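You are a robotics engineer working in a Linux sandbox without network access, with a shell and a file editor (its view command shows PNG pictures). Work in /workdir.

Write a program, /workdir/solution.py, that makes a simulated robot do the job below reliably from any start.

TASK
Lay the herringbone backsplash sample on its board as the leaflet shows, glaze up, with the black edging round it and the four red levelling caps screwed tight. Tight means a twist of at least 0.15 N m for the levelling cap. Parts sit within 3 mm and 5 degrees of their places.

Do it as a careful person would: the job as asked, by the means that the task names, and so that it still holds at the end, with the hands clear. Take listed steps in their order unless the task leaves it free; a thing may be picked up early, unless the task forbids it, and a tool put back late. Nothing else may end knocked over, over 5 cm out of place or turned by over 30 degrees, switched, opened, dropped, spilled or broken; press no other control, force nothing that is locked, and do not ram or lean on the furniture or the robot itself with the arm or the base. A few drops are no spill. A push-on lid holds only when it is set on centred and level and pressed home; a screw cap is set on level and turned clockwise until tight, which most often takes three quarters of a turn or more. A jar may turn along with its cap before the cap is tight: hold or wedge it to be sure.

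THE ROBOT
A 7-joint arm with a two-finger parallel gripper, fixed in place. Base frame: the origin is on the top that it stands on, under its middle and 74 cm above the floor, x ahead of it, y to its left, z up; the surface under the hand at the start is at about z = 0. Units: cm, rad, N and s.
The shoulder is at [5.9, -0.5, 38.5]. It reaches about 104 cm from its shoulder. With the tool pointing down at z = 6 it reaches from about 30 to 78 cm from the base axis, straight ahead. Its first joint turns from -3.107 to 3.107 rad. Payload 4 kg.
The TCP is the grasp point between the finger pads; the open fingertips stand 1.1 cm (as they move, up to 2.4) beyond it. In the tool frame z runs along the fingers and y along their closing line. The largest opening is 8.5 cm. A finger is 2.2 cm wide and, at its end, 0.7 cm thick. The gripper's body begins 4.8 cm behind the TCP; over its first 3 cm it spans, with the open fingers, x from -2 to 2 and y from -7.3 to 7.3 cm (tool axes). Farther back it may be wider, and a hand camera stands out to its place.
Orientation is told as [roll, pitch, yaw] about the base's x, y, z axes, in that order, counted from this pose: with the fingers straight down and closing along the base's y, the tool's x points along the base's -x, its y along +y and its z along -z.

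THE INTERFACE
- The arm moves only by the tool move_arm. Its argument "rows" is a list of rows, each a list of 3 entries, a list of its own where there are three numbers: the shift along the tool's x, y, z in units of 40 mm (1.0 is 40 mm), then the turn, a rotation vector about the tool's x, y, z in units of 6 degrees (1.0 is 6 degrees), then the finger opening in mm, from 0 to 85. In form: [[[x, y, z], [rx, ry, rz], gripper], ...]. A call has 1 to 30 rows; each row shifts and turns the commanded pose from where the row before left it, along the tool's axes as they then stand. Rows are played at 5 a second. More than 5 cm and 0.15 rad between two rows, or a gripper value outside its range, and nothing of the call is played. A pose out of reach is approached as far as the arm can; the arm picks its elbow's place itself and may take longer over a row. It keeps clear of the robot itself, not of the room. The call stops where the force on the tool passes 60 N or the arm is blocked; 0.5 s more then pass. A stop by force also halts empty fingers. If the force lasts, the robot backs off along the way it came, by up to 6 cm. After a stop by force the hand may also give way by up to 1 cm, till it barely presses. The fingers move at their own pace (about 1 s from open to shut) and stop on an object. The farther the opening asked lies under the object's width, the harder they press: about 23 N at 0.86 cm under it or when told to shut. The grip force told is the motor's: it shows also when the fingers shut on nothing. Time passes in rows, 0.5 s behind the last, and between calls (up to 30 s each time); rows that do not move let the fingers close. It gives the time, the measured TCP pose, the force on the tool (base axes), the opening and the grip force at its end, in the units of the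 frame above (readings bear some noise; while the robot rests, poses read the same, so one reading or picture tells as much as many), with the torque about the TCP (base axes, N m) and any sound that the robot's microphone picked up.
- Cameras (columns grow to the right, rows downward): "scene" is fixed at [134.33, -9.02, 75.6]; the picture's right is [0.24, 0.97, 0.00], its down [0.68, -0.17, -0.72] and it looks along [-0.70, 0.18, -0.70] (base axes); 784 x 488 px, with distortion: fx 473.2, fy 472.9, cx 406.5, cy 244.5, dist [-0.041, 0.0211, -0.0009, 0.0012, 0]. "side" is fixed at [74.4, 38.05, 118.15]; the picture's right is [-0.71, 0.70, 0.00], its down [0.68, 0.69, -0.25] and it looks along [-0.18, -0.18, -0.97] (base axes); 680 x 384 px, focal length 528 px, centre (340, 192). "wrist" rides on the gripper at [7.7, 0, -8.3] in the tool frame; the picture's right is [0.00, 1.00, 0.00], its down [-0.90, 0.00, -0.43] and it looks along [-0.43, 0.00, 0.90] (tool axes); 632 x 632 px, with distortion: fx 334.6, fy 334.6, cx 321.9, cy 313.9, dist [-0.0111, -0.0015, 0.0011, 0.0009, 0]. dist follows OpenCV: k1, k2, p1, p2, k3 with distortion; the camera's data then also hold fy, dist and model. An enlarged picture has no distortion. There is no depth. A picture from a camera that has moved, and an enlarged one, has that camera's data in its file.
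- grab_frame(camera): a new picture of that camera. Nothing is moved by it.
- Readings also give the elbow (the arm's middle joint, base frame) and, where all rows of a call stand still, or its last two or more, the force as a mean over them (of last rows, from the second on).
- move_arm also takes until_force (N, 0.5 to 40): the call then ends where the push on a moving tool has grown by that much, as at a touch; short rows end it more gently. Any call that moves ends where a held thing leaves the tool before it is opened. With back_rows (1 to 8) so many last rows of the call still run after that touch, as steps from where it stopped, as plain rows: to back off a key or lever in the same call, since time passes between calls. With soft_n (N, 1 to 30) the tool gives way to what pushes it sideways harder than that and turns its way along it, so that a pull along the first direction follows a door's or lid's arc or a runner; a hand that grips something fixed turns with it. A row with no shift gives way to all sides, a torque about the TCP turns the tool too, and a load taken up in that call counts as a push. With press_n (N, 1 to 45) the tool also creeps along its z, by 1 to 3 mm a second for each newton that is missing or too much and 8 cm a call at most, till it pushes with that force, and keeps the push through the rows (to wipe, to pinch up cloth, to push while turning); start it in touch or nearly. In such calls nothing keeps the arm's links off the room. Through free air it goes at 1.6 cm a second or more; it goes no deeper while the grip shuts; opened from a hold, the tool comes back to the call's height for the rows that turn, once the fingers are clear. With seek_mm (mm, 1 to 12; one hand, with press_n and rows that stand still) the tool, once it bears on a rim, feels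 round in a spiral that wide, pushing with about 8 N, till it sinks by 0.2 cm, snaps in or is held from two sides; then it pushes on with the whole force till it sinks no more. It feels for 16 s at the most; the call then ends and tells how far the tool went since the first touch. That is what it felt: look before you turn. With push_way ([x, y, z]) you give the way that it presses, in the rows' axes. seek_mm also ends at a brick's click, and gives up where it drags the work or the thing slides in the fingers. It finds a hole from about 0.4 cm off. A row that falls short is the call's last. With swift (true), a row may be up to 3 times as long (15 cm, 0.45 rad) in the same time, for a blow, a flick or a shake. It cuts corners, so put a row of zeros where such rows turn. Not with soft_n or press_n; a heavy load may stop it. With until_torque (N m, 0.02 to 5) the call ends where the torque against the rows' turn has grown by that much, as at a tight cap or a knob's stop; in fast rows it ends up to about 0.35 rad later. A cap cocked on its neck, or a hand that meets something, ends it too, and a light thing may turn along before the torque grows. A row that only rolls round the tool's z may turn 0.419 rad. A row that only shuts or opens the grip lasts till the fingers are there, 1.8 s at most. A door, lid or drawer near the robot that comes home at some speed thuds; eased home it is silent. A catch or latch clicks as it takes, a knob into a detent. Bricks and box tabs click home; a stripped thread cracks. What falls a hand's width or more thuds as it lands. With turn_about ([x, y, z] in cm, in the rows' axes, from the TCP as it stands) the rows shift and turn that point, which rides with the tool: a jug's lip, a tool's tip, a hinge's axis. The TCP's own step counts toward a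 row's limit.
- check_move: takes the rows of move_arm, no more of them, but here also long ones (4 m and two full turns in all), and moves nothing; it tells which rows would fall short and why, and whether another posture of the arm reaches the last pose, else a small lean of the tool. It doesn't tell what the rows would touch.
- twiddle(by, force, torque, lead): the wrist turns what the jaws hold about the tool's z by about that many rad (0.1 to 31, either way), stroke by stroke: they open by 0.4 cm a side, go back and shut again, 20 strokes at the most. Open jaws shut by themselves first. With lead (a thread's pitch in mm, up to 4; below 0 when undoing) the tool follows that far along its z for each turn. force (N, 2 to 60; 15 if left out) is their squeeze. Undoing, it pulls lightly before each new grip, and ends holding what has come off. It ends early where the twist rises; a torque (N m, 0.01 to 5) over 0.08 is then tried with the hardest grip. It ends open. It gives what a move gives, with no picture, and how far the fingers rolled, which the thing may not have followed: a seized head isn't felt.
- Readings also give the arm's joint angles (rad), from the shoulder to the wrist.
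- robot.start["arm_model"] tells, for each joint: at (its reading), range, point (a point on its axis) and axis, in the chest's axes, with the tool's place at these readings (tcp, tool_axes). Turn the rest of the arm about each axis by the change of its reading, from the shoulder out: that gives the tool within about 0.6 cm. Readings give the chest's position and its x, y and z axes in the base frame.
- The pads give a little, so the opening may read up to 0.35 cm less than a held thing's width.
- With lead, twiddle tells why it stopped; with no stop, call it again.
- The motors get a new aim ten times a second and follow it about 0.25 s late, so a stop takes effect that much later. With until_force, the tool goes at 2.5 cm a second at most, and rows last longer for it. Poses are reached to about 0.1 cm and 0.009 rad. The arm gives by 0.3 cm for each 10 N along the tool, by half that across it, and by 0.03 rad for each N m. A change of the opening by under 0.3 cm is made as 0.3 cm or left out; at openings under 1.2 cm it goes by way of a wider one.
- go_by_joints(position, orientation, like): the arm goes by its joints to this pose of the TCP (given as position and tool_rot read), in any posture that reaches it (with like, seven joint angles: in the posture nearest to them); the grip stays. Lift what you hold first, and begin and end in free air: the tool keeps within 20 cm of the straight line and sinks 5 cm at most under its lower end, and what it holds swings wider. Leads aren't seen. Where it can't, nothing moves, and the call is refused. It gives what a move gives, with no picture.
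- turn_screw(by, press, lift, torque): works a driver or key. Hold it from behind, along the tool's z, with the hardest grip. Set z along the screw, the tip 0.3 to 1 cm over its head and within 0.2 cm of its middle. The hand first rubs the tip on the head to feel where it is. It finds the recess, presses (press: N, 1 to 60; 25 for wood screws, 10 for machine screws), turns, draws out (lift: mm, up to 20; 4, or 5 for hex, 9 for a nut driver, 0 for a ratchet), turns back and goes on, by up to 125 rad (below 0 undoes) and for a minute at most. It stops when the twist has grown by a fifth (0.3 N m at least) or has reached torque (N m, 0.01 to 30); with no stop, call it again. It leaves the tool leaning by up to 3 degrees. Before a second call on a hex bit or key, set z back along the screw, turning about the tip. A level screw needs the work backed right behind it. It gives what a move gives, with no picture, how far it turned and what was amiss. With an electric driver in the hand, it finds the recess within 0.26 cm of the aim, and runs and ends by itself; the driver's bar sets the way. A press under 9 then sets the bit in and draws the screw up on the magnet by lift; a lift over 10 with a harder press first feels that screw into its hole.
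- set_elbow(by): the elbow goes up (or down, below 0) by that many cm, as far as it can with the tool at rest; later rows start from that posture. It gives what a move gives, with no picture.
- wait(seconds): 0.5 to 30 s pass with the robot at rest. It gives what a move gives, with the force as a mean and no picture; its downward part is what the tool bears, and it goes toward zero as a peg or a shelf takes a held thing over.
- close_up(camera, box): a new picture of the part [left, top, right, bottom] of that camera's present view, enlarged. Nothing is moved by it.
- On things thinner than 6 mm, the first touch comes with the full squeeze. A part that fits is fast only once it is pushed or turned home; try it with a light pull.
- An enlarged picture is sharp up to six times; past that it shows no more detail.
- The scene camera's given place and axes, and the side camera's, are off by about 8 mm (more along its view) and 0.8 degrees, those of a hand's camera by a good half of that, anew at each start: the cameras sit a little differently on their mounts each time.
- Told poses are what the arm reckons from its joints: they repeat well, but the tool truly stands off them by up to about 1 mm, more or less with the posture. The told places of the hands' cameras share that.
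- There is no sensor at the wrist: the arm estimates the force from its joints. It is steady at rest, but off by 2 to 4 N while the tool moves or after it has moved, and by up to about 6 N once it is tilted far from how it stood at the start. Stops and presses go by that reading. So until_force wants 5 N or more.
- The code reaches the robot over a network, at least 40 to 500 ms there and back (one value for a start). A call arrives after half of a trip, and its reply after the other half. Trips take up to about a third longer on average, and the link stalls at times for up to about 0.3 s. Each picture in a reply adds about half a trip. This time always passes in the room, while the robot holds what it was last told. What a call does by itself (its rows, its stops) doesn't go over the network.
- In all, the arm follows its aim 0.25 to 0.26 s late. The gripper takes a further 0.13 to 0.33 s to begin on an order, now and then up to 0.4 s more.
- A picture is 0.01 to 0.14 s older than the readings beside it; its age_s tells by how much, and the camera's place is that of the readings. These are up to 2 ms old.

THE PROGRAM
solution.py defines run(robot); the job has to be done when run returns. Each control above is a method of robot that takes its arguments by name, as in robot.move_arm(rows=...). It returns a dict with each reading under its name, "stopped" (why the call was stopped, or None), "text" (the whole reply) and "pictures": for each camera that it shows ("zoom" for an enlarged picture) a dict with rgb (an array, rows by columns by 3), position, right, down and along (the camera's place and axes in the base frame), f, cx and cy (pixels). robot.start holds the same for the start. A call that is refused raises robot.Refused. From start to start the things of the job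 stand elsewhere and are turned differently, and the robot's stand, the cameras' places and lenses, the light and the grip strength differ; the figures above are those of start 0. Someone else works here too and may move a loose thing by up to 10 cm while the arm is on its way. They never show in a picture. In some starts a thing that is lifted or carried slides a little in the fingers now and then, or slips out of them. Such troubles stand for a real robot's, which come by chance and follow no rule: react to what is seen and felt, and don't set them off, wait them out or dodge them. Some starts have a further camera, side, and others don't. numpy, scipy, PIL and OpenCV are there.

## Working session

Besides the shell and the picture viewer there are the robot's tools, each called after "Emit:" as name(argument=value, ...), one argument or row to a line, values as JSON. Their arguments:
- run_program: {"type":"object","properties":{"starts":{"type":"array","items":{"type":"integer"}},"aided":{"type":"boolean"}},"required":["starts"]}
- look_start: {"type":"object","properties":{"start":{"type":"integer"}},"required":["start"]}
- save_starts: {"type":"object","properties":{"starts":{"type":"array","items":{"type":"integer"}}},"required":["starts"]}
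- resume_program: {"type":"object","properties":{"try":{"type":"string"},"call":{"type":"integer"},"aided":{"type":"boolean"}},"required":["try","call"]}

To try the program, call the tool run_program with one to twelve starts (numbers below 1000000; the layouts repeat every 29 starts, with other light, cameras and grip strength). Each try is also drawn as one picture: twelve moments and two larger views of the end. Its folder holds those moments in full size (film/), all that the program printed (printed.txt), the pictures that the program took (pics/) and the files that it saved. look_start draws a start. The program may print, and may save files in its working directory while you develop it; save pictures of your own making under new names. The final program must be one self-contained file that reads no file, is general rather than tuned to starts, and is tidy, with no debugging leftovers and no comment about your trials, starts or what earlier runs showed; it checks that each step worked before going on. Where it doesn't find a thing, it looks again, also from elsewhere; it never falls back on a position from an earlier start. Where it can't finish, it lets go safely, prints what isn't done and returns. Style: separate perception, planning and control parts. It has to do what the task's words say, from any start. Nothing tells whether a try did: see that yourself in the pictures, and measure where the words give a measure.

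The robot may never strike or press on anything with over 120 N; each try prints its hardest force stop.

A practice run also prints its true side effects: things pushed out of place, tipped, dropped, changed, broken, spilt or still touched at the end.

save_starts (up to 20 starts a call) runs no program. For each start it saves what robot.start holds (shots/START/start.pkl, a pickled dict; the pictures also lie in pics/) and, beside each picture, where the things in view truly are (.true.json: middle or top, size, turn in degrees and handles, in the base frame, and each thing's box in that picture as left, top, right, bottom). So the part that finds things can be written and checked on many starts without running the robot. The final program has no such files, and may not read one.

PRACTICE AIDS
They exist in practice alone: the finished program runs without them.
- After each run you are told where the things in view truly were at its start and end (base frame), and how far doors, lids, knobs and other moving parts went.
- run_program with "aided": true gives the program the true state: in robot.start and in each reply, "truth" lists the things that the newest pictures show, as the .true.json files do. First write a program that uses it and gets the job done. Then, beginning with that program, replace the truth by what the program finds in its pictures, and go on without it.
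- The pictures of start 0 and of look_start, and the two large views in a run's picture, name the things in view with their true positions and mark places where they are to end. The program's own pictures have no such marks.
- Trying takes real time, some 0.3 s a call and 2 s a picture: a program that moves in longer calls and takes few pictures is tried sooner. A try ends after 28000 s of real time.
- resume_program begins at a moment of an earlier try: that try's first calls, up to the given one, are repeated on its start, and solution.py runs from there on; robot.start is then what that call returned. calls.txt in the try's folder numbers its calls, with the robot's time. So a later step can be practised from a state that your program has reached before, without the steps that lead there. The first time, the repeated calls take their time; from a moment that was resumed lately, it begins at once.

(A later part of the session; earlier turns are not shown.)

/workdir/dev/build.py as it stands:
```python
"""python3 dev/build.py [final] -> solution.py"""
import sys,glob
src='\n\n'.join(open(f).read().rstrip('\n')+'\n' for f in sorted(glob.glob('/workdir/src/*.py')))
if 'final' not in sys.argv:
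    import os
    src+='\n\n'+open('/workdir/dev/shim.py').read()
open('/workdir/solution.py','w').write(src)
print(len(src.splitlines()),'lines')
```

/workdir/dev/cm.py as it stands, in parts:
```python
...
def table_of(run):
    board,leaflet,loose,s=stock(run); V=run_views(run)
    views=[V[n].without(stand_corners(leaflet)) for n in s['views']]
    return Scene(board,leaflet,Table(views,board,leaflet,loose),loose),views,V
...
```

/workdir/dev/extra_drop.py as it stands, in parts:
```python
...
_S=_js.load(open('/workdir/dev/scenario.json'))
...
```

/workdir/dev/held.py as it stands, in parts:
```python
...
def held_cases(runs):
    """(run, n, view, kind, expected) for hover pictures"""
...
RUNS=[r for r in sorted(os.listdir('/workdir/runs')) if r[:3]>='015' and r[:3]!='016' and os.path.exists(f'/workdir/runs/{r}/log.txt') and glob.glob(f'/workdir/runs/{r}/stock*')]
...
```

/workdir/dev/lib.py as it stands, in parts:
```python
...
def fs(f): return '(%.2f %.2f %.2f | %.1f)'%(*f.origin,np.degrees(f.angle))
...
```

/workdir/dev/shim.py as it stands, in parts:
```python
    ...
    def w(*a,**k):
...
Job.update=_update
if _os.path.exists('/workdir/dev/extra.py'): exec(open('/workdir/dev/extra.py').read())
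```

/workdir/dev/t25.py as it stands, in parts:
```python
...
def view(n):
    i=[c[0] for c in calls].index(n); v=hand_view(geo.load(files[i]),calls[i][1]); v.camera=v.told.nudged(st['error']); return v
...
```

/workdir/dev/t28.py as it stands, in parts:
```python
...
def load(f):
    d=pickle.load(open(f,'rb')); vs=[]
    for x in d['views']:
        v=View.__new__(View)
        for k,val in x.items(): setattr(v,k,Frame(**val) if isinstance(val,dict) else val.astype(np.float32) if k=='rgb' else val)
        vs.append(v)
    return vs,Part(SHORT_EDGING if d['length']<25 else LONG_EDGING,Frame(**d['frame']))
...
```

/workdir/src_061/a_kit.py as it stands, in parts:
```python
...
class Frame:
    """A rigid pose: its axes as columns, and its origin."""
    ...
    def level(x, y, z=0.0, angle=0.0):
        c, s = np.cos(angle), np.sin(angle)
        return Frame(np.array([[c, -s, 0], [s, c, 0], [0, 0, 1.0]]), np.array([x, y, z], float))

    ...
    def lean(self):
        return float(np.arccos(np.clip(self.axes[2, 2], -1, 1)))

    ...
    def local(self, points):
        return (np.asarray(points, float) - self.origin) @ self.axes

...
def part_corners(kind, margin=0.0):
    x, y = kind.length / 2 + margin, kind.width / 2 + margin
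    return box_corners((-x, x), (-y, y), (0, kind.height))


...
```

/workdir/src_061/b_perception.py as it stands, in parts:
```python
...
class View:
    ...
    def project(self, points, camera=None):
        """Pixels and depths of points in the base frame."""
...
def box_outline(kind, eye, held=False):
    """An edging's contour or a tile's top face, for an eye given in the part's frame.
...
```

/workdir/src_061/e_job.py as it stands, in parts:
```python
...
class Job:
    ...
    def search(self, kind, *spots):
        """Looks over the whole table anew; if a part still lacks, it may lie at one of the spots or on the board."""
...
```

```bash
cd /workdir/dev; cat > t63.py <<'E'
from held import *
runs=[r for r in RUNS if r[:3]>='035']
ims=[];N=0;out=[]
for run in runs:
    log=open(f'/workdir/runs/{run}/log.txt').read()
    for m in re.finditer(r'= fit_held view(\d+) ([a-z ]+) \((\S+) (\S+) (\S+)\|([-0-9.]+)(?: lean(\S+))?\) -> \((\S+) (\S+) (\S+)\|([-0-9.]+)(?: lean(\S+))?\)',log):
        N+=1
        e=Frame.level(*map(float,m.groups()[2:5]),np.radians(float(m[6]))); f=np.array([*map(float,m.groups()[7:10])])
        d=e.local(f)
        if np.abs(d).max()>.05:
            t=re.search(r'= touch -> (\S+)|! (\w+) ',log[m.end():])
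            print(run,m[1],m[2],d.round(2),'lean',m[12],'->',t[0]); out.append((run,int(m[1])))
print(N,len(out)); pickle.dump(out,open('t63.pkl','wb'))
E
python3 t63.py; sed -n 1,260p ../src/b_perception.py
```

```text
055_start3017 257 green tile [ 0.27  0.04 -0.07] lean 0.007 -> = touch -> 0.335
055_start3017 305 green tile [ 0.1   0.02 -0.31] lean 0.069 -> = touch -> 0.010
055_start3021 58 white tile [-0.01 -0.03 -0.11] lean 0.024 -> = touch -> -0.016
055_start3021 161 green tile [-0.06  0.04 -0.11] lean 0.049 -> = touch -> -0.003
056_start3025 181 green tile [-0.08 -0.04 -0.1 ] lean 0.044 -> = touch -> -0.010
056_start3025 237 green tile [0.09 0.04 0.  ] lean 0.063 -> = touch -> 0.010
056_start3028 281 white half tile [-0.    0.63  0.01] lean 0.021 -> = touch -> 0.510
056_start3028 325 green tile [ 0.29 -0.02 -0.1 ] lean 0.022 -> = touch -> 0.370
056_start3030 319 green half tile [ 0.08 -0.   -0.09] lean 0.077 -> = touch -> -0.010
057_start3031 70 white tile [ 0.06 -0.01 -0.26] lean 0.101 -> = touch -> 0.029
058_start3041 222 green tile [ 0.11 -0.01 -0.01] lean 0.008 -> = touch -> -0.010
058_start3043 59 white tile [-0.1  -0.01 -0.15] lean 0.054 -> = touch -> -0.041
058_start3046 185 green tile [-0.01  0.02 -0.06] lean 0.009 -> = touch -> -0.010
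060_start3060 84 white tile [ 0.01 -0.06 -0.26] lean 0.070 -> = touch -> -0.011
060_start3060 289 green tile [ 0.11 -0.04 -0.26] lean 0.075 -> = touch -> -0.010
060_start3063 184 green tile [ 0.17  0.02 -0.03] lean 0.007 -> = touch -> -0.010
060_start3067 198 green tile [ 0.12 -0.03  0.05] lean 0.030 -> = touch -> -0.020
060_start3068 80 white half tile [ 0.22  0.01 -0.1 ] lean 0.090 -> = touch -> -0.010
060_start3068 248 green tile [ 0.11 -0.05 -0.17] lean 0.077 -> = touch -> -0.003
061_start3089 117 white tile [ 0.01 -0.01 -0.18] lean 0.059 -> = touch -> 0.010
061_start3094 334 green half tile [-0.06  2.09  0.01] lean 0.016 -> = touch -> -0.005
061_start3095 95 white tile [-0.08  0.02 -0.21] lean 0.082 -> = touch -> -0.005
061_start3099 248 green tile [ 0.53 -0.08 -0.11] lean 0.023 -> = touch -> 0.337
061_start3099 396 green tile [-0.05  0.01 -0.2 ] lean 0.059 -> = touch -> 0.020
877 24
# ======================================================================================================
# Perception
# ======================================================================================================

class View:
    """A picture, the camera that took it, and the pixels that are hidden by things near the camera."""

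    def __init__(self, picture):
        self.rgb = np.asarray(picture["rgb"], np.float32)
        left, _, right = np.linalg.svd(np.column_stack([picture[k] for k in ("right", "down", "along")]))
        self.told = self.camera = Frame(left @ right, np.array(picture["position"], float))
        self.focal = np.array([picture["f"], picture.get("fy", picture["f"])])
        self.middle = np.array([picture["cx"], picture["cy"]]) - 0.5
        self.distortion = np.array(picture.get("dist", np.zeros(5)), float)
        self.open = np.full(self.rgb.shape[:2], 255, np.uint8)
        self.tool = None

    def project(self, points, camera=None):
        """Pixels and depths of points in the base frame."""
        x, y, depth = np.moveaxis((camera or self.camera).local(points), -1, 0)
        x, y = x / np.maximum(depth, 0.3), y / np.maximum(depth, 0.3)
        k1, k2, p1, p2, k3 = self.distortion
        r2 = np.minimum(x * x + y * y, 2.5)
        gain = 1 + r2 * (k1 + r2 * (k2 + r2 * k3))
        cx, cy = np.clip(x, -1.5, 1.5), np.clip(y, -1.5, 1.5)
        bent = np.stack([x * gain + 2 * p1 * cx * cy + p2 * (r2 + 2 * cx * cx),
                         y * gain + p1 * (r2 + 2 * cy * cy) + 2 * p2 * cx * cy], axis=-1)
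        return bent * self.focal + self.middle, depth

    def sample(self, points, blur=0.0):
        """The colours at points in the base frame, and whether each is in sight."""
        points = np.asarray(points, float)
        pixels, depth = self.project(points.reshape(len(points), -1, 3))
        pixels = np.where(depth[..., None] > 0.3, np.clip(pixels, -9, 9999), -9).astype(np.float32)
        rgb = cv2.GaussianBlur(self.rgb, (0, 0), blur) if blur > 0.3 else self.rgb
        colours = cv2.remap(rgb, pixels, None, cv2.INTER_LINEAR, borderMode=cv2.BORDER_REPLICATE)
        seen = cv2.remap(self.open, pixels, None, cv2.INTER_LINEAR) == 255
        return colours.reshape(points.shape), seen.reshape(points.shape[:-1])

    def without(self, *solids):
        """This view with the convex solids, given by their corners, masked out."""
        view = copy.copy(self)
        view.open = self.open.copy()
        for corners in solids:
            local = self.camera.local(corners)
            near, far = local[local[:, 2] < 0.5], local[local[:, 2] >= 0.5]
            cuts = [a + (b - a) * (0.5 - a[2]) / (b[2] - a[2]) for a in near for b in far]
            if len(far):
                pixels = self.project(self.camera(np.vstack([far, *cuts])))[0]
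                cv2.fillConvexPoly(view.open, cv2.convexHull(np.clip(pixels, -3e4, 3e4).astype(np.int32)), 0)
        return view


def hand_solids(opening):
    """The parts of the hand that the wrist camera sees, in the tool's frame, with a margin."""
    half, tip = opening / 2, fingertip(opening)
    solids = [box_corners((-3.9, 3.0), (-4.2, 4.2), (-9.0, -6.5))]
    for side in (-1, 1):
        pad = box_corners((-1.3, 1.3), (side * (half - 0.15), side * (half + 1.0)), (tip + 0.2, tip - 4.0))
        knuckle = box_corners((-1.7, 1.7), (side * (half - 0.2), side * (half + 3.2)), (tip - 3.6,))
        root = box_corners((-2.2, 2.2), (side * 0.6, side * 7.6), (-7.0,))
        solids += [pad, np.vstack([knuckle, root])]
    return solids


def shades(rgb):
    """Lightness, greenness and yellowness, as logarithms so that differences ignore the exposure."""
    r, g, b = np.moveaxis(np.log(rgb + 12), -1, 0)
    return np.stack([(r + g + b) / 3, g - r, (r + g) / 2 - b], axis=-1)


class Plan:
    """A view redrawn from straight above, true to scale at one height."""

    def __init__(self, view, height, scale, centre=None, radius=None):
        above = view.camera.origin[2] - height
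        ahead = view.camera.axes[:2, 2] * above * 0.5
        self.centre = view.camera.origin[:2] + ahead if centre is None else np.asarray(centre)[:2]
        self.scale, self.height = scale, height
        self.half = int((radius or min(1.3 * above, 64)) * scale)
        columns, rows = np.meshgrid(*[np.arange(2 * self.half + 1)] * 2)
        self.points = self.point(columns, rows)
        colours, self.seen = view.sample(self.points, blur=0.35 * view.focal[0] / above / scale)
        self.shades = shades(colours)

    def point(self, column, row, angle=0.0):
        """The place of a pixel of this plan, or of the plan as turned() gives it."""
        local = np.stack([column - self.half, row - self.half, 0 * np.asarray(row)], axis=-1) / self.scale
        return Frame.level(*self.centre, self.height, angle)(local)

    def turned(self, image, angle):
        """The image with the direction `angle` along its rows."""
        turn = Frame.level(0, 0, 0, angle).axes[:2, :2]
        matrix = np.column_stack([turn, self.half - turn @ [self.half, self.half]])
        return cv2.warpAffine(image, matrix, image.shape[:2], flags=cv2.INTER_LINEAR | cv2.WARP_INVERSE_MAP)

    def shifted(self, image, along, across):
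        """At each pixel, the image's value that many cm further on."""
        return np.roll(image, (-round(across * self.scale), -round(along * self.scale)), axis=(0, 1))

    def mean(self, image, along, across):
        return cv2.blur(image, (int(along * self.scale) | 1, int(across * self.scale) | 1))

    def disc(self, diameter):
        return cv2.getStructuringElement(cv2.MORPH_ELLIPSE, (int(diameter * self.scale) | 1,) * 2)

    def peaks(self, score, least, angle):
        """(score, frame on the table) for each local maximum of a turned score image."""
        rows, columns = np.nonzero((score > least) & (score >= cv2.dilate(score, np.ones((7, 7)))))
        return [(float(score[r, c]), Frame.level(*self.point(c, r, angle)[:2], 0, angle))
                for r, c in zip(rows, columns)]


def best_apart(candidates, length, width):
    """Of (score, frame) pairs, the best ones whose middles lie outside each other's rectangle."""
    kept = []
    for score, frame in sorted(candidates, key=itemgetter(0), reverse=True):
        if all(rectangle_distance(other, length, width, frame.origin) > 0 for _, other in kept):
            kept.append((score, frame))
    return kept


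# ------------------------------------------------------------------------------------------ outlines

def edge_strength(colour, step):
    """How much an RGB step from inside to outside looks like the edge of a thing of that colour."""
    r, g, b = np.moveaxis(step, -1, 0)
    light = (r + g + b) / 3
    if colour == "white":
        return np.maximum(-light, 0.3 * light)
    if colour == "green":
        return 1.5 * np.maximum(r - g, 0) + 0.4 * np.abs(light)
    if colour == "red":
        return np.maximum(g - r, 0)
    if colour == "black":
        return np.maximum(light, 0)
    return np.maximum(b - r, 0) + 0.5 * np.maximum(-light, 0)


def side_pieces(start, end, normal, count):
    """A straight edge as `count` pieces of sample points, each with its outward normal."""
    share = (np.arange(count)[:, None] + np.linspace(0.1, 0.9, 7)) / count
    points = np.asarray(start, float) + share[..., None] * np.subtract(end, start)
    return [(piece, np.array(normal, float)) for piece in points]


def box_outline(kind, eye, held=False):
    """An edging's contour or a tile's top face, for an eye given in the part's frame.

    On a held tile, the edge that stands out toward the eye is the one where its glaze ends.
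    """
    half, pieces = np.array([kind.length, kind.width]) / 2, []
    foot = 0.05 if kind.shape == "edging" else GLAZE_FOOT if held else kind.height - 0.07
    for axis, sign in itertools.product((0, 1), (-1, 1)):
        normal, along = np.eye(3)[axis] * sign, np.eye(3)[1 - axis]
        shoulder = EDGING_SHOULDER if kind.shape == "edging" and axis == 1 else kind.height - 0.07
        middle = normal * half[axis] + UP * (foot if eye @ normal > half[axis] else shoulder)
        span = along * (half[1 - axis] - 0.35)
        count = int(np.clip(round(half[1 - axis] * 1.2), 2, 8))
        pieces += side_pieces(middle - span, middle + span, normal, count)
    return pieces


def cap_outline(eye):
    """The contour of a cap: its flange where the body leaves it free, and the far rim of its top."""
    def off_axis(point, height):
        return np.linalg.norm((eye + (point - eye) * (height - eye[2]) / (point[2] - eye[2]))[:2])

    pieces, body, flange = [], CAP.grip_width / 2 - 0.03, CAP.width / 2
    for angle in np.linspace(0, 2 * np.pi, 24, endpoint=False):
        normal = direction(angle)
        arc = np.array([direction(angle + a) for a in np.linspace(-0.1, 0.1, 7)])
        low = arc * flange + UP * (0.03 if eye @ normal > flange else CAP_FLANGE)
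        if min(off_axis(low[3], z) for z in np.linspace(0.7, CAP.height, 8)) > body + 0.1:
            pieces.append((low, normal))
        top = arc * body + UP * CAP.height
        if eye @ normal < body and off_axis(top[3], CAP_FLANGE) > flange + 0.15:
            pieces.append((top, normal))
    return pieces


def rim_outline(eye):
    """Of each strip of the board's rim, the upper edge that is turned away from the eye."""
    middle, pieces = np.array([*RIM_MIDDLE, RIM_TOP - 0.03]), []
    for axis, sign in itertools.product((0, 1), (-1, 1)):
        outward, along = np.eye(3)[axis] * sign, np.eye(3)[1 - axis] * RIM_INSIDE[1 - axis]
        beyond = (eye - middle) @ outward - RIM_INSIDE[axis] - RIM_WIDTH / 2
        edge = middle + outward * (RIM_INSIDE[axis] + (RIM_WIDTH if beyond < 0 else 0))
        if abs(beyond) < 1.3 * (eye[2] - RIM_TOP):
            pieces += side_pieces(edge - along, edge + along, outward * (1 if beyond < 0 else -1), 10)
    return pieces


@dataclass
class Fit:
    frame: Frame
    support: float  # the share of the outline in sight that was found where the frame puts it
    sighted: float  # the share of the outline in sight


def fit_outline(view, pieces, colour, frame, spread, searched=(0, 1, 5)):
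    """Moves a frame till the outline lies on the picture's edges.

    `spread` tells how far each of its six freedoms may be off. Those in `searched` are tried out on a
    grid first; a robust least-squares fit of all of them follows.
    """
    if len(pieces) < 4:
        return Fit(frame, 0.0, 0.0)
    points, normals = (np.array(part) for part in zip(*pieces))
    spread, change = np.array(spread, float), np.zeros(6)
    for searching in (True, False):
        now = frame.nudged(change)
        world, outward, middles = now(points), normals @ now.axes.T, points.mean(axis=1)
        pixels = view.project(now(middles))[0]
        across = (view.project(world[:, -1])[0] - view.project(world[:, 0])[0])[:, ::-1] * [1, -1]
        per_cm = ((view.project(now(middles) + 0.02 * outward)[0] - pixels) * across).sum(axis=1) / 0.02
        across /= np.where(np.abs(per_cm) < 1e-6, 1e-6, per_cm)[:, None]
        slopes = np.stack([((view.project(frame.nudged(change + 1e-3 * unit)(middles))[0] - pixels)
                            * across).sum(axis=1) / 1e-3 for unit in np.eye(6)], axis=1)
        slopes = np.clip(slopes, -25, 25)
        grain = float(np.clip(np.median(np.linalg.norm(across, axis=1)), 0.04, 0.3))
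        step, reach = grain / 2, 0.2 + 4 * grain
        if searching:
            reach += np.percentile(np.abs(slopes[:, searched]) @ spread[list(searched)], 90)
        offsets = np.arange(-round(reach / step), round(reach / step) + 1) * step
        colours, seen = view.sample(world[:, None] + offsets[None, :, None, None] * outward[:, None, None])
        profile, seen = colours.mean(axis=2), seen.all(axis=2)
        rise = sum(np.roll(profile, -k, axis=1) - np.roll(profile, k, axis=1) for k in (1, 2, 3)) / 3
        strength = edge_strength(colour, rise) / (profile.mean(axis=(1, 2))[:, None] + 30)
        seen = cv2.erode(seen.astype(np.uint8), np.ones((1, 7)), borderValue=0) > 0
        strength = (strength * seen).astype(np.float32)
        rows, window, start = np.arange(len(points)), 0.06 + 1.5 * grain, np.zeros(6)
        if searching:
            start, coarseness = search_grid(strength, step, slopes, spread, searched)
            window += coarseness
        expected = slopes @ start
        nearby = np.abs(offsets - expected[:, None]) <= window
        peak = np.clip(np.argmax(strength * nearby, axis=1), 1, len(offsets) - 2)
        before, at, after = (strength[rows, peak + k] for k in (-1, 0, 1))
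        found = offsets[peak] + step * np.clip((after - before) / (2 * (2 * at - before - after) + 1e-6), -1, 1)
        sighted = (seen | ~nearby).all(axis=1) & nearby.any(axis=1)
        usable = sighted & (at > 0.035) & (at >= np.maximum(before, after))
        noise, move = 0.02 + 0.5 * grain, start
        for _ in range(8):
            weights = usable / (noise ** 2 + (found - slopes @ move) ** 2)
            prior = 1 / np.maximum(spread, 1e-5) ** 2
            move = np.linalg.solve(slopes.T * weights @ slopes + np.diag(prior),
                                   slopes.T * weights @ found - prior * change)
        change = change + move
    agreeing = usable & (np.abs(found - slopes @ move) < 0.05 + grain)
    return Fit(frame.nudged(change), agreeing.sum() / max(sighted.sum(), 4), sighted.mean())


def search_grid(strength, step, slopes, spread, searched):
    """The change of the searched freedoms that puts most of an outline on edges, and the grid's pitch."""
    sway = np.percentile(np.abs(slopes), 90, axis=0) * spread
    pitch = max(2 * step, sway[list(searched)].max() / 12)
    axes = [np.linspace(-1, 1, 2 * int(np.ceil(sway[i] / pitch)) + 1) * spread[i] if i in searched else [0.0]
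            for i in range(6)]
    grid = np.stack(np.meshgrid(*axes), axis=-1).reshape(-1, 6)
```

```bash
cd /workdir/dev; cat > t64.py <<'E'
from held import *
want={('061_start3099',248),('055_start3017',257),('057_start3031',203),('058_start3044',188),('061_start3095',160),('061_start3097',195)}
ims=[]
for run,n,v,k,e in held_cases(sorted({w[0] for w in want})):
    if (run,n) in want:
        c=v.project(e(part_corners(k,1.0)))[0]; lo,hi=c.min(0),c.max(0); z=420/(hi-lo).max()
        M=np.array([[z,0,-lo[0]*z],[0,z,-lo[1]*z]])
        im=cv2.warpAffine((v.rgb*(0.6+0.4*(v.open[...,None]>0))).astype(np.uint8)[...,::-1].copy(),M,(420,420),flags=cv2.INTER_CUBIC)
        for pts,_ in box_outline(k,e.local(v.camera.origin),True):
            for u in v.project(e(pts[[0,3,6]]))[0]: cv2.circle(im,tuple(np.rint((u-lo)*z).astype(int).tolist()),1,(255,0,255),-1)
        cv2.putText(im,run[-4:]+' %d'%n,(3,12),0,.45,(0,255,255)); ims.append(im)
cv2.imwrite('/workdir/pics/held64.png',np.vstack([np.hstack(ims[i:i+3]) for i in range(0,len(ims),3)]))
E
python3 t64.py
```

```text
(no output)
```

View /workdir/pics/held64.png

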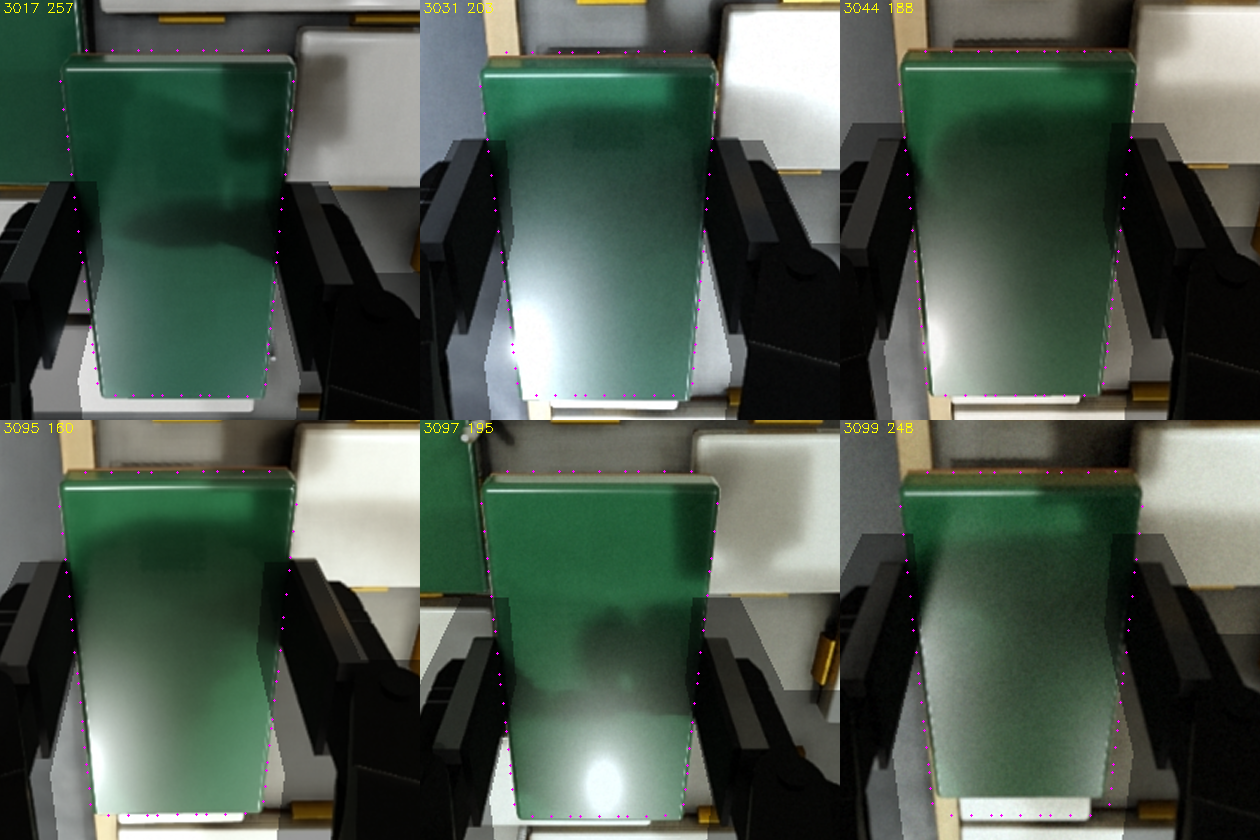

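```bash
cd /workdir; cat dev/extra_drop.py; cat dev/scenario.json; awk '/#325 /,/#362 /' runs/060_start3062/log.txt | cut -c1-220; sed -n 335,350p runs/060_start3062/calls.txt
```

```text
# dev only: resume harness with staged drops
import json as _js, glob as _gl, re as _re
_S=_js.load(open('/workdir/dev/scenario.json'))
_count=[0]
_hover0=Job.hover
def _drop(self):
    arm=self.arm; o=arm.opening
    arm.set_fingers(arm.width+1.5); arm.robot.wait(seconds=0.5); 
    _say('DROP at',_f(arm.pose))
    arm.move(raised(arm.aim,2.5)); arm.set_fingers(o)
    raise Hindered('staged drop')
def _hover(self,move):
    q=_S['faults'].get(str(PLACES.index(move.place))) if move.place else None
    f=q.pop(0) if q else None
    if f:
        arm=self.arm
        if f[0]=='lift': arm.move(raised(arm.aim,f[1]),stride=1.2); _drop(self)
        if f[0]=='way':
            self.lift(); goal=self.over_goal(move,self.scene.travel_height())
            a,b=coordinates(arm.aim),coordinates(goal); c=a+f[1]*(b-a)
            self.travel(hand_pose(c[:3]+np.array(f[2] if len(f)>2 else [0,0,0]),*c[3:])); _drop(self)
        if f[0]=='in':
            r=_hover0(self,move); move.goal=Frame.level(*f[1]*towards(self.scene.board,move.goal))*move.goal; _nocage[0]=True; return r
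        if f[0]=='late':
            r=_hover0(self,move); arm.feel(raised(release_pose(move,self.load[1].inverse()),f[1])); _drop(self)
        if f[0]=='off':
            r=_hover0(self,move); move.goal=move.goal*Frame.level(*f[1]); return r
    return _hover0(self,move)
Job.hover=_hover
_nocage=[False]; _sf0=Arm.set_fingers
def _sf(self,o):
    if _nocage[0] and abs(o-1.72)<1e-6: _nocage[0]=False; return
    _sf0(self,o)
Arm.set_fingers=_sf
class _Proxy:
    def __init__(s,r,start): s._r=r; s.start=start
    def __getattr__(s,k): return getattr(s._r,k)
def run(robot):
    base='/workdir/runs/'+_S['base']
    st=_pk.load(open(sorted(_gl.glob(base+'/stock*.pkl'))[0],'rb'))
    start=dict(_pk.load(open('/workdir/shots/%d/start.pkl'%(int(_S['base'].split('start')[1])%29),'rb')))
    model={k:start[k] for k in ('arm_model','chest axes','chest position')}
    r=robot.wait(seconds=0.5); g=robot.grab_frame(camera='wrist')
    start={**r,**model,'pictures':g['pictures']}
    job=Job(_Proxy(robot,start)); job.arm.camera_error=st['error']
    board=Frame(**st['board']); job.scene=Scene(board,Frame(**st['leaflet'])); job.planner=Planner(job.linkage,job.scene)
    for p in PLACES[:_S['laid']]: job.scene.laid[p]=Part(p.kind,place_frame(board,p))
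    v=job.look_at_board(); job.rim_error=board.inverse()*fit_board(v,board,0.4).frame
    for p in PLACES[:3]: job.check(job.scene.laid[p],p)
    job.take_stock(job.sweep(0))
    for x,y,a in _S.get('strays',[]):
        job.scene.loose=[p for p in job.scene.loose if not(p.kind.shape=='edging' and np.linalg.norm(p.frame.origin[:2]-[x,y])<3)]+[Part(SHORT_EDGING,Frame.level(x,y,BED,np.radians(a)),astray=True)]
    try:
        for place in PLACES[_S['laid']:_S.get('upto',99)]:
            job.lay(place)
            if place.kind is CAP or place is PLACES[14]: job.inspect()
    except TROUBLES as trouble:
        print(f"Stopped: {trouble}")
    job.withdraw()
    for place in job.undone():
        print(f"Not done: {place}")
_mr0=Job.measure_roll
def _mr(self,e):
    r=_mr0(self,e); q=_S.get('rolls')
    if q:
        v=q.pop(0)
        if v is not None: _say('FAKED roll',str(v)); return -r if v=='flip' else v
    return r
Job.measure_roll=_mr
if _S.get('snap'):
    _snap=[False]; _do1=Arm._do; _carry1=Job.carry
    def _do2(self,control,**k):
        r=_do1(self,control,**k)
        if _snap[0] and control=='move_arm':
            from PIL import Image
            Image.fromarray(np.asarray(self.robot.grab_frame(camera='wrist')['pictures']['wrist']['rgb'],np.uint8)).save('snap%03d.png'%_n[0])
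        return r
    def _carry2(self,move):
        _snap[0]=is_askew(move.hold)
        try: return _carry1(self,move)
        finally: _snap[0]=False
    Arm._do=_do2; Job.carry=_carry2
if _S.get('attempts'): ATTEMPTS=_S['attempts']
{"base": "019_start2908", "laid": 14, "upto": 15, "strays": [[56.6,-2.0,134]], "faults": {}, "rolls": [], "attempts": 20}
   #325 move_ t621 <65.55 7.70 5.07 h0.78 p-0.00 r0.00> F[1.6, 0.9, -0.3] M0.06 w1.40 q3 -0.38 q7 0.35  
   #326 pic wrist w1.40
   #327 move_ t623 <65.57 7.70 5.11 h0.78 p0.00 r0.00> F[1.6, 0.9, 0.5] M0.08 w1.73 q3 -0.38 q7 0.35  
   #328 move_ t624 <65.57 7.70 5.10 h0.78 p0.00 r0.00> F[1.5, 0.9, 0.5] M0.08 w2.23 q3 -0.38 q7 0.35  
  > check  short edging(65.55 7.63 1.60|44.8) short edging at (-14.4, 0.2) on the board
   > touch  short edging(65.55 7.63 1.60|44.8) short edging at (-14.4, 0.2) on the board -0.330
    #329 move_ t626 <65.51 7.73 7.63 h0.78 p0.00 r0.00> F[0.2, 1.3, -2.8] M-0.11 w2.23 q3 -0.39 q7 0.36  
    #330 move_ t627 <60.55 2.63 7.58 h0.78 p0.01 r-0.00> F[1.1, 3.3, -1.9] M-0.03 w2.23 q3 -0.38 q7 0.38  
    #331 move_ t628 <60.57 2.67 7.55 h0.78 p0.00 r0.00> F[1.1, 3.0, -0.8] M0.01 w0.00 q3 -0.38 q7 0.38  
    #332 move_ t631 <60.62 2.63 5.44 h0.78 p0.00 r0.00> F[0.0, 2.2, 0.7] M0.22 w0.00 q3 -0.36 q7 0.37 stopped in row 10: the force on the tool changed by as much as was asked; the commanded pose now lies on the r 
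   = touch -> -0.041 
   > touch  short edging(65.55 7.63 1.60|44.8) short edging at (-14.4, 0.2) on the board 0.330
    #333 move_ t633 <60.56 2.68 7.51 h0.78 p0.00 r-0.00> F[0.1, 2.0, -2.3] M0.04 w0.00 q3 -0.37 q7 0.38  
    #334 move_ t634 <70.49 12.71 7.45 h0.78 p-0.01 r0.00> F[0.8, 1.8, -1.5] M-0.03 w0.00 q3 -0.38 q7 0.38  
    #335 move_ t637 <70.54 12.67 5.47 h0.78 p-0.00 r0.00> F[2.0, 0.5, -0.6] M0.07 w0.00 q3 -0.37 q7 0.38 stopped in row 10: the force on the tool changed by as much as was asked; the commanded pose now lies on the r 
   = touch -> -0.011 
> lay  short edging at (14.4, 0.2) on the board
 = next_move  -> LAY short edging(6.70 45.85 -0.00|34.4) hold<0.00 0.00 2.77 h0.00 p-0.00 r0.00> o2.8 -> (45.24 28.05 1.60|44.8) c1.3 
 > measure  short edging(6.70 45.85 -0.00|34.4) <6.70 45.85 2.77 h0.60 p0.00 r0.00>
  #336 move_ t638 <70.54 12.65 7.50 h0.78 p-0.00 r0.00> F[0.9, 1.5, -1.8] M-0.13 w0.00 q3 -0.38 q7 0.39  
  #337 move_ t643 <6.70 45.65 17.55 h0.60 p-0.00 r-0.00> F[0.7, 0.7, -3.7] M0.01 w0.00 q3 -0.23 q7 -1.14  
  #338 wait t645 <6.71 45.65 17.54 h0.60 p-0.00 r-0.00> F[0.6, 0.7, -3.7] M0.01 w0.00 q3 -0.23 q7 -1.14  
  #339 move_ t648 <6.61 45.71 17.54 h0.60 p-0.00 r-0.00> F[0.9, 0.9, -3.6] M0.01 w8.51 q3 -0.23 q7 -1.14  
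  #340 pic wrist w8.51
  > update  view340
 = measure -> True 
 = next_move  -> LAY short edging(6.71 45.81 0.00|34.1) hold<0.00 0.00 2.77 h0.00 p-0.00 r0.00> o2.8 -> (45.24 28.05 1.60|44.8) c1.3 
 > carry  LAY short edging(6.71 45.81 0.00|34.1) hold<0.00 0.00 2.77 h0.00 p-0.00 r0.00> o2.8 -> (45.24 28.05 1.60|44.8) c1.3
  > pick  LAY short edging(6.71 45.81 0.00|34.1) hold<0.00 0.00 2.77 h0.00 p-0.00 r0.00> o2.8 -> (45.24 28.05 1.60|44.8) c1.3
   #341 move_ t650 <6.71 45.83 7.78 h0.59 p-0.00 r-0.01> F[-0.4, 2.2, -0.8] M0.05 w8.51 q3 -0.16 q7 -1.18  
   #342 move_ t652 <6.71 45.81 7.83 h0.59 p-0.00 r-0.00> F[-0.3, 2.1, -1.0] M0.05 w2.81 q3 -0.16 q7 -1.18  
   #343 move_ t655 <6.74 45.78 2.74 h0.60 p-0.00 r-0.01> F[2.2, 0.7, -0.3] M0.17 w2.81 q3 -0.13 q7 -1.19  
   #344 move_ t657 <6.75 45.77 2.76 h0.60 p-0.00 r-0.01> F[2.2, 0.7, -0.3] M0.17 w0.00 q3 -0.13 q7 -1.19  
   #345 move_ t658 <6.75 45.77 2.75 h0.60 p-0.00 r-0.01> F[2.2, 0.8, -0.3] M0.17 w2.81 q3 -0.13 q7 -1.19  
  ! pick the part did not lie between the fingers as it should
 ! carry the part did not lie between the fingers as it should
 = next_move  -> LAY short edging(6.71 45.81 0.00|34.1) hold<0.00 0.00 2.77 h0.00 p-0.00 r0.00> o2.8 -> (45.24 28.05 1.60|44.8) c3.8 
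 > measure  short edging(6.71 45.81 0.00|34.1) <6.71 45.81 2.77 h0.59 p-0.00 r0.00>
  #346 move_ t660 <6.71 45.78 7.50 h0.59 p-0.00 r-0.00> F[0.3, 1.7, -1.0] M-0.09 w2.81 q3 -0.15 q7 -1.18  
  #347 move_ t661 <6.77 45.90 17.75 h0.59 p-0.00 r-0.00> F[0.5, 1.5, -2.2] M-0.07 w2.81 q3 -0.24 q7 -1.15  
  #348 move_ t663 <6.77 45.93 17.78 h0.60 p-0.00 r-0.00> F[0.4, 1.4, -1.9] M-0.07 w8.51 q3 -0.24 q7 -1.15  
  #349 pic wrist w8.51
  > update  view349
  #350 move_ t666 <6.73 47.45 22.60 h1.60 p0.00 r-0.00> F[1.2, 0.7, -1.9] M-0.05 w8.51 q3 -0.53 q7 -0.30  
  #351 set_e t668 <6.71 47.44 22.61 h1.59 p0.00 r-0.00> F[1.1, 0.7, -1.3] M-0.07 w8.51 q3 -0.09 q7 -0.02  
  #352 pic wrist w8.51
  > update  view352
     new short edging(7.18 53.99 -0.00|35.2) 0.80
  #353 move_ t672 <13.01 46.35 37.36 h0.09 p-0.00 r-0.00> F[0.4, 2.6, -1.9] M0.00 w8.51 q3 0.12 q7 -1.28  
  #354 pic wrist w8.51
  > update  view354
     moved (7.18 53.99 -0.00|35.2) short edging(7.63 54.10 -0.00|34.0)
 = measure -> False 
 = next_move  -> LAY short edging(7.63 54.10 -0.00|34.0) hold<0.00 0.00 2.77 h0.00 p-0.00 r0.00> o2.8 -> (45.24 28.05 1.60|44.8) c29.2 
 > measure  short edging(7.63 54.10 -0.00|34.0) <7.63 54.10 2.77 h0.59 p0.00 r0.00>
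  #355 move_ t675 <7.69 54.08 17.62 h0.59 p0.00 r-0.01> F[1.1, -0.1, -1.4] M0.00 w8.51 q3 -0.02 q7 -0.96  
  #356 pic wrist w8.51
  > update  view356
     moved (7.63 54.10 -0.00|34.0) short edging(7.37 53.84 -0.00|33.5)
 = measure -> True 
 = next_move  -> LAY short edging(7.37 53.84 -0.00|33.5) hold<0.00 0.00 2.77 h0.00 p-0.00 r0.00> o2.8 -> (45.24 28.05 1.60|44.8) c29.2 
 > carry  LAY short edging(7.37 53.84 -0.00|33.5) hold<0.00 0.00 2.77 h0.00 p-0.00 r0.00> o2.8 -> (45.24 28.05 1.60|44.8) c29.2
  > pick  LAY short edging(7.37 53.84 -0.00|33.5) hold<0.00 0.00 2.77 h0.00 p-0.00 r0.00> o2.8 -> (45.24 28.05 1.60|44.8) c29.2
   #357 move_ t677 <7.43 54.33 9.03 h0.59 p-0.00 r0.03> F[0.0, -1.0, 16.5] M0.28 w8.44 q3 -0.04 q7 -0.96  
   #358 wait t679 <7.61 54.28 8.64 h0.58 p-0.00 r0.02> F[2.0, 1.2, 13.1] M0.11 w8.28 q3 -0.03 q7 -0.96  
   #359 move_ t680 <7.38 53.86 7.95 h0.58 p-0.00 r0.00> F[0.0, 1.6, 0.1] M0.12 w2.97 q3 -0.02 q7 -0.98  
   #360 move_ t682 <7.33 53.81 7.44 h0.58 p-0.00 r0.00> F[-0.2, 0.1, 2.8] M-0.07 w2.99 q3 -0.02 q7 -0.97 stopped in row 3: the force on the tool changed by as much as was asked; the commanded pose now lies on the ro 
  ! pick the fingers met something beside the part
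 ! carry the fingers met something beside the part
 = next_move  -> LAY short edging(7.37 53.84 -0.00|33.5) hold<0.00 0.00 2.77 h0.00 p-0.00 r0.00> o2.8 -> (45.24 28.05 1.60|44.8) c31.7 
 > measure  short edging(7.37 53.84 -0.00|33.5) <7.37 53.84 2.77 h0.59 p0.00 r0.00>
  #361 move_ t684 <7.38 53.87 17.64 h0.58 p-0.00 r0.00> F[-0.3, 1.5, -1.6] M-0.04 w2.83 q3 -0.02 q7 -0.97  
  #362 move_ t686 <7.38 53.87 17.56 h0.58 p-0.00 r-0.00> F[-0.3, 1.5, -1.8] M-0.03 w8.51 q3 -0.02 q7 -0.97  
335 637.1 s move_arm
336 638.3 s move_arm
337 643.3 s move_arm
338 645.1 s wait
339 648.1 s move_arm
340 648.4 s grab_frame
341 650.1 s move_arm
342 652.1 s move_arm
343 655.1 s move_arm
344 656.6 s move_arm
345 658.0 s move_arm
346 659.7 s move_arm
347 661.1 s move_arm
348 663.1 s move_arm
349 663.4 s grab_frame
350 666.2 s move_arm
```

```bash
cd /workdir; sed -n 792,835p src/b_perception.py; cat dev/t60.py; ls runs/060_start3062/*.pkl; ls shots | head -40 | tr '\n' ' '
```

```text
class Table:
    """Where the table top was seen bare or under a part, and where tall things may stand on it."""
    LOW = 5.0  # a spot counts as free of tall things if the table shows through the air this high above it
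    OWN_RADIUS = 27.0  # round the robot's middle, for its foot and the shadow of that

    def __init__(self, views, board, leaflet, parts):
        plans = [Plan(view, 0, 2, board.origin, 85) for view in views]
        self.plan, points = plans[0], plans[0].points
        gaps = np.min([board_distance(board, points)] + [part_distance(p, points) for p in parts], axis=0)
        under, beside = gaps < 1.0, (gaps > 1.0) & (gaps < 2.5)
        bare = [bare_table(plan, beside) for plan in plans]
        votes = np.sum(bare, axis=0) + 2 * under
        top = cv2.morphologyEx((votes > 0).astype(np.uint8), cv2.MORPH_CLOSE, self.plan.disc(3))
        clutter = cv2.erode(convex_area(top), self.plan.disc(6)) * (1 - top)
        for view, plan, shown in zip(views, plans, bare):
            eye = view.camera.origin
            behind = eye + (points - eye) * eye[2] / (eye[2] - self.LOW)
            clutter *= ~self._read(shown | (under & plan.seen), behind)
        stand = rectangle_distance(leaflet * Frame.level(-STAND_DEPTH / 2, 0), STAND_DEPTH, SHEET_WIDTH, points)
        clutter *= (stand > 6) & (np.linalg.norm(points, axis=-1) > self.OWN_RADIUS)
        clutter = cv2.morphologyEx(clutter, cv2.MORPH_OPEN, self.plan.disc(4.5))
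        self.inset = cv2.distanceTransform(top * convex_area(votes > 1), cv2.DIST_L2, 3) / self.plan.scale
        self.from_clutter = np.minimum(cv2.distanceTransform(1 - clutter, cv2.DIST_L2, 3) / self.plan.scale, 50)

    def _read(self, image, points):
        index = np.rint((np.asarray(points)[..., :2] - self.plan.centre) * self.plan.scale) + self.plan.half
        index = np.clip(index.astype(int), 0, 2 * self.plan.half)
        return image[index[..., 1], index[..., 0]]

    def room(self, points):
        """How far the points are inside the known table top."""
        return self._read(self.inset, points)

    def clutter_distance(self, points):
        return self._read(self.from_clutter, points)


from cm import *
import pickle
def linkage(run):
    s=int(run[-4:])%29
    return Linkage(pickle.load(open(glob.glob(f'/workdir/shots/{s}/start.pkl')[0],'rb')))
def describe(m):
    if not m: return 'None'
    c=coordinates(m.first_pose)
    return '%s %s p%.2f r%.2f off%.1f c%.0f'%('SLIDE' if m.track else 'LAY' if m.place else 'SHIFT',m.part.kind.name,c[4],c[5],np.hypot(*m.hold.origin[:2]),m.cost)
if __name__=='__main__':
  for run in sys.argv[1:]:
    sc,views,V=table_of(run); L=linkage(run); out=[]
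    for p in sc.loose:
        place=[q for q in PLACES if q.kind is p.kind][0]
        alone=replace(sc,loose=[p])
        lv=[Planner(L,alone,c).laying(p,place) is not None for c in GRIP_CLEARANCES]
        if lv[-1] and not lv[0]:
            t=time.time(); m=Planner(L,alone).next_move(place)
            out.append('  %s %s lay at level %d -> %s (%.1fs)'%(p.kind.name,fs(p.frame),lv.index(True),describe(m),time.time()-t))
    print(run,*out,sep='\n',flush=True)
runs/060_start3062/roll690.pkl
runs/060_start3062/stock32.pkl
runs/060_start3062/stock393.pkl
runs/060_start3062/stock441.pkl
runs/060_start3062/stock481.pkl
runs/060_start3062/stock517.pkl
runs/060_start3062/stock561.pkl
runs/060_start3062/stock596.pkl
runs/060_start3062/stock623.pkl
0 1 10 11 12 13 14 15 16 17 18 19 2 20 21 22 23 24 25 26 27 28 3 4 5 6 7 8 9 
```

```bash
cd /workdir/dev; cat cm.py; cat > t65.py <<'E'
from cm import *
sc,views,V=table_of('060_start3062')
t=sc.table
pickle.dump(dict(inset=t.inset,from_clutter=t.from_clutter,centre=t.plan.centre,scale=t.plan.scale,half=t.plan.half),open('/workdir/dev/table.pkl','wb'))
print([ (p.kind.name,fs(p.frame)) for p in sc.loose if p.kind.shape!='tile'])
E
python3 t65.py
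cp extra_drop.py extra.py
python3 - <<'E'
s=open('/workdir/dev/extra.py').read()
s=s.replace("""    for x,y,a in _S.get('strays',[]):""","""    if _S.get('table'):
        import types
        T=_pk.load(open('/workdir/dev/table.pkl','rb')); t=job.scene.table
        t.inset,t.from_clutter=T['inset'],T['from_clutter']; t.plan=types.SimpleNamespace(centre=T['centre'],scale=T['scale'],half=T['half'])
    for x,y,a in _S.get('strays',[]):""")
open('/workdir/dev/extra.py','w').write(s)
open('/workdir/dev/extra_drop.py','w').write(s)
E
echo '{"base": "060_start3062", "laid": 14, "upto": 15, "table": true, "faults": {}, "rolls": []}' > scenario.json; cd ..; python3 dev/build.py
```

```text
from lib import *
def table_of(run):
    board,leaflet,loose,s=stock(run); V=run_views(run)
    views=[V[n].without(stand_corners(leaflet)) for n in s['views']]
    return Scene(board,leaflet,Table(views,board,leaflet,loose),loose),views,V
def draw(scene,views,size=700):
    P=[Plan(v,0,4,scene.board.origin,85) for v in views]
    cols=np.stack([np.where(p.seen[...,None],v.sample(p.points)[0],np.nan) for p,v in zip(P,views)])
    import warnings; warnings.simplefilter('ignore')
    im=np.nan_to_num(np.nanmedian(cols,axis=0)).astype(np.uint8)[...,::-1].copy()
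    d=scene.table.clutter_distance(P[0].points); r=scene.table.room(P[0].points)
    for m,c in ((d<=0,(0,0,255)),(r>0,(0,255,0))):
        cv2.drawContours(im,cv2.findContours(m.astype(np.uint8),cv2.RETR_LIST,cv2.CHAIN_APPROX_NONE)[0],-1,c,1)
    im[d<=0]=(im[d<=0]*0.7+np.array([0,0,76])).astype(np.uint8)
    return im,P[0]
if __name__=='__main__':
    ims=[]
    for run in sys.argv[1:]:
        sc,views,V=table_of(run); im,P=draw(sc,views); cv2.putText(im,run[-4:],(5,22),0,0.7,(0,255,255),2); ims.append(im)
    while len(ims)%2: ims.append(ims[0]*0)
    cv2.imwrite('o.png',np.vstack([np.hstack(ims[i:i+2]) for i in range(0,len(ims),2)]))
[('levelling cap', '(41.90 38.03 -0.00 | 0.0)'), ('levelling cap', '(32.38 23.92 -0.00 | 0.0)'), ('levelling cap', '(37.35 50.55 -0.00 | 0.0)'), ('levelling cap', '(46.05 50.89 -0.00 | 0.0)'), ('short edging', '(27.13 39.34 -0.00 | 51.5)'), ('long edging', '(21.21 44.91 -0.00 | 50.0)'), ('short edging', '(6.70 45.85 -0.00 | 34.4)')]
2514 lines
```

Emit:
resume_program(
  try="060_start3062",
  call=354,
)

```text
start 3062: the program ran to its end; ended at 826 s after 81 calls; force stops 0; side effects: none; picture: runs/062_start3062/film.png
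truly, at the start (base frame, cm): tile sample board middle [54.9, 17.4, 2.1], turned 135.0 degrees; white half tile middle [47.3, 42.0, 0.5], turned 139.0 degrees; white tile middle [82.7, 10.0, 0.5], turned 81.0 degrees; white tile middle [89.8, -0.2, 0.5], turned 157.0 degrees; white tile middle [75.4, 1.9, 0.5], turned 137.0 degrees; white tile middle [90.1, -17.9, 0.5], turned 128.0 degrees; white half tile middle [38.8, 30.9, 0.5], turned -42.0 degrees; green tile middle [69.7, -2.6, 0.5], turned 138.0 degrees; green half tile middle [58.9, 37.4, 0.5], turned -122.0 degrees; green tile middle [75.2, -15.1, 0.5], turned 144.0 degrees; green tile middle [62.3, -8.2, 0.5], turned 138.0 degrees; green half tile middle [21.9, 22.6, 0.5], turned 94.0 degrees; green tile middle [64.6, -23.6, 0.5], turned -145.0 degrees; short black edging middle [27.2, 39.4, 0.8], turned 141.0 degrees; short black edging middle [6.8, 45.9, 0.8], turned -56.0 degrees; long black edging middle [21.2, 45.0, 0.8], turned 140.0 degrees
truly, at the end (base frame, cm): tile sample board middle [54.9, 17.4, 2.1], turned 135.0 degrees; white half tile middle [61.4, 23.8, 2.1], turned 135.0 degrees; white tile middle [55.6, 25.7, 2.1], turned 45.0 degrees; white tile middle [55.5, 10.4, 2.1], turned -135.0 degrees; white tile middle [63.3, 10.4, 2.1], turned -135.0 degrees; white tile middle [48.0, 25.7, 2.1], turned -135.0 degrees; white half tile middle [49.9, 12.3, 2.1], turned -46.0 degrees; green tile middle [59.4, 18.0, 2.1], turned 135.0 degrees; green half tile middle [53.7, 31.4, 2.1], turned -135.0 degrees; green tile middle [67.1, 18.0, 2.1], turned 135.0 degrees; green tile middle [44.2, 18.0, 2.1], turned 134.0 degrees; green half tile middle [57.5, 4.7, 2.1], turned 135.0 degrees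; green tile middle [51.8, 18.0, 2.1], turned 134.0 degrees; short black edging middle [65.6, 7.6, 2.4], turned 135.0 degrees; short black edging middle [45.2, 28.0, 2.4], turned -45.0 degrees; long black edging middle [47.3, 9.7, 2.4], turned 45.0 degrees
Not done: levelling cap at (-8.1, 5.4) on the board
Not done: levelling cap at (8.1, 5.4) on the board
Not done: levelling cap at (-8.1, -5.4) on the board
Not done: levelling cap at (8.1, -5.4) on the board
```

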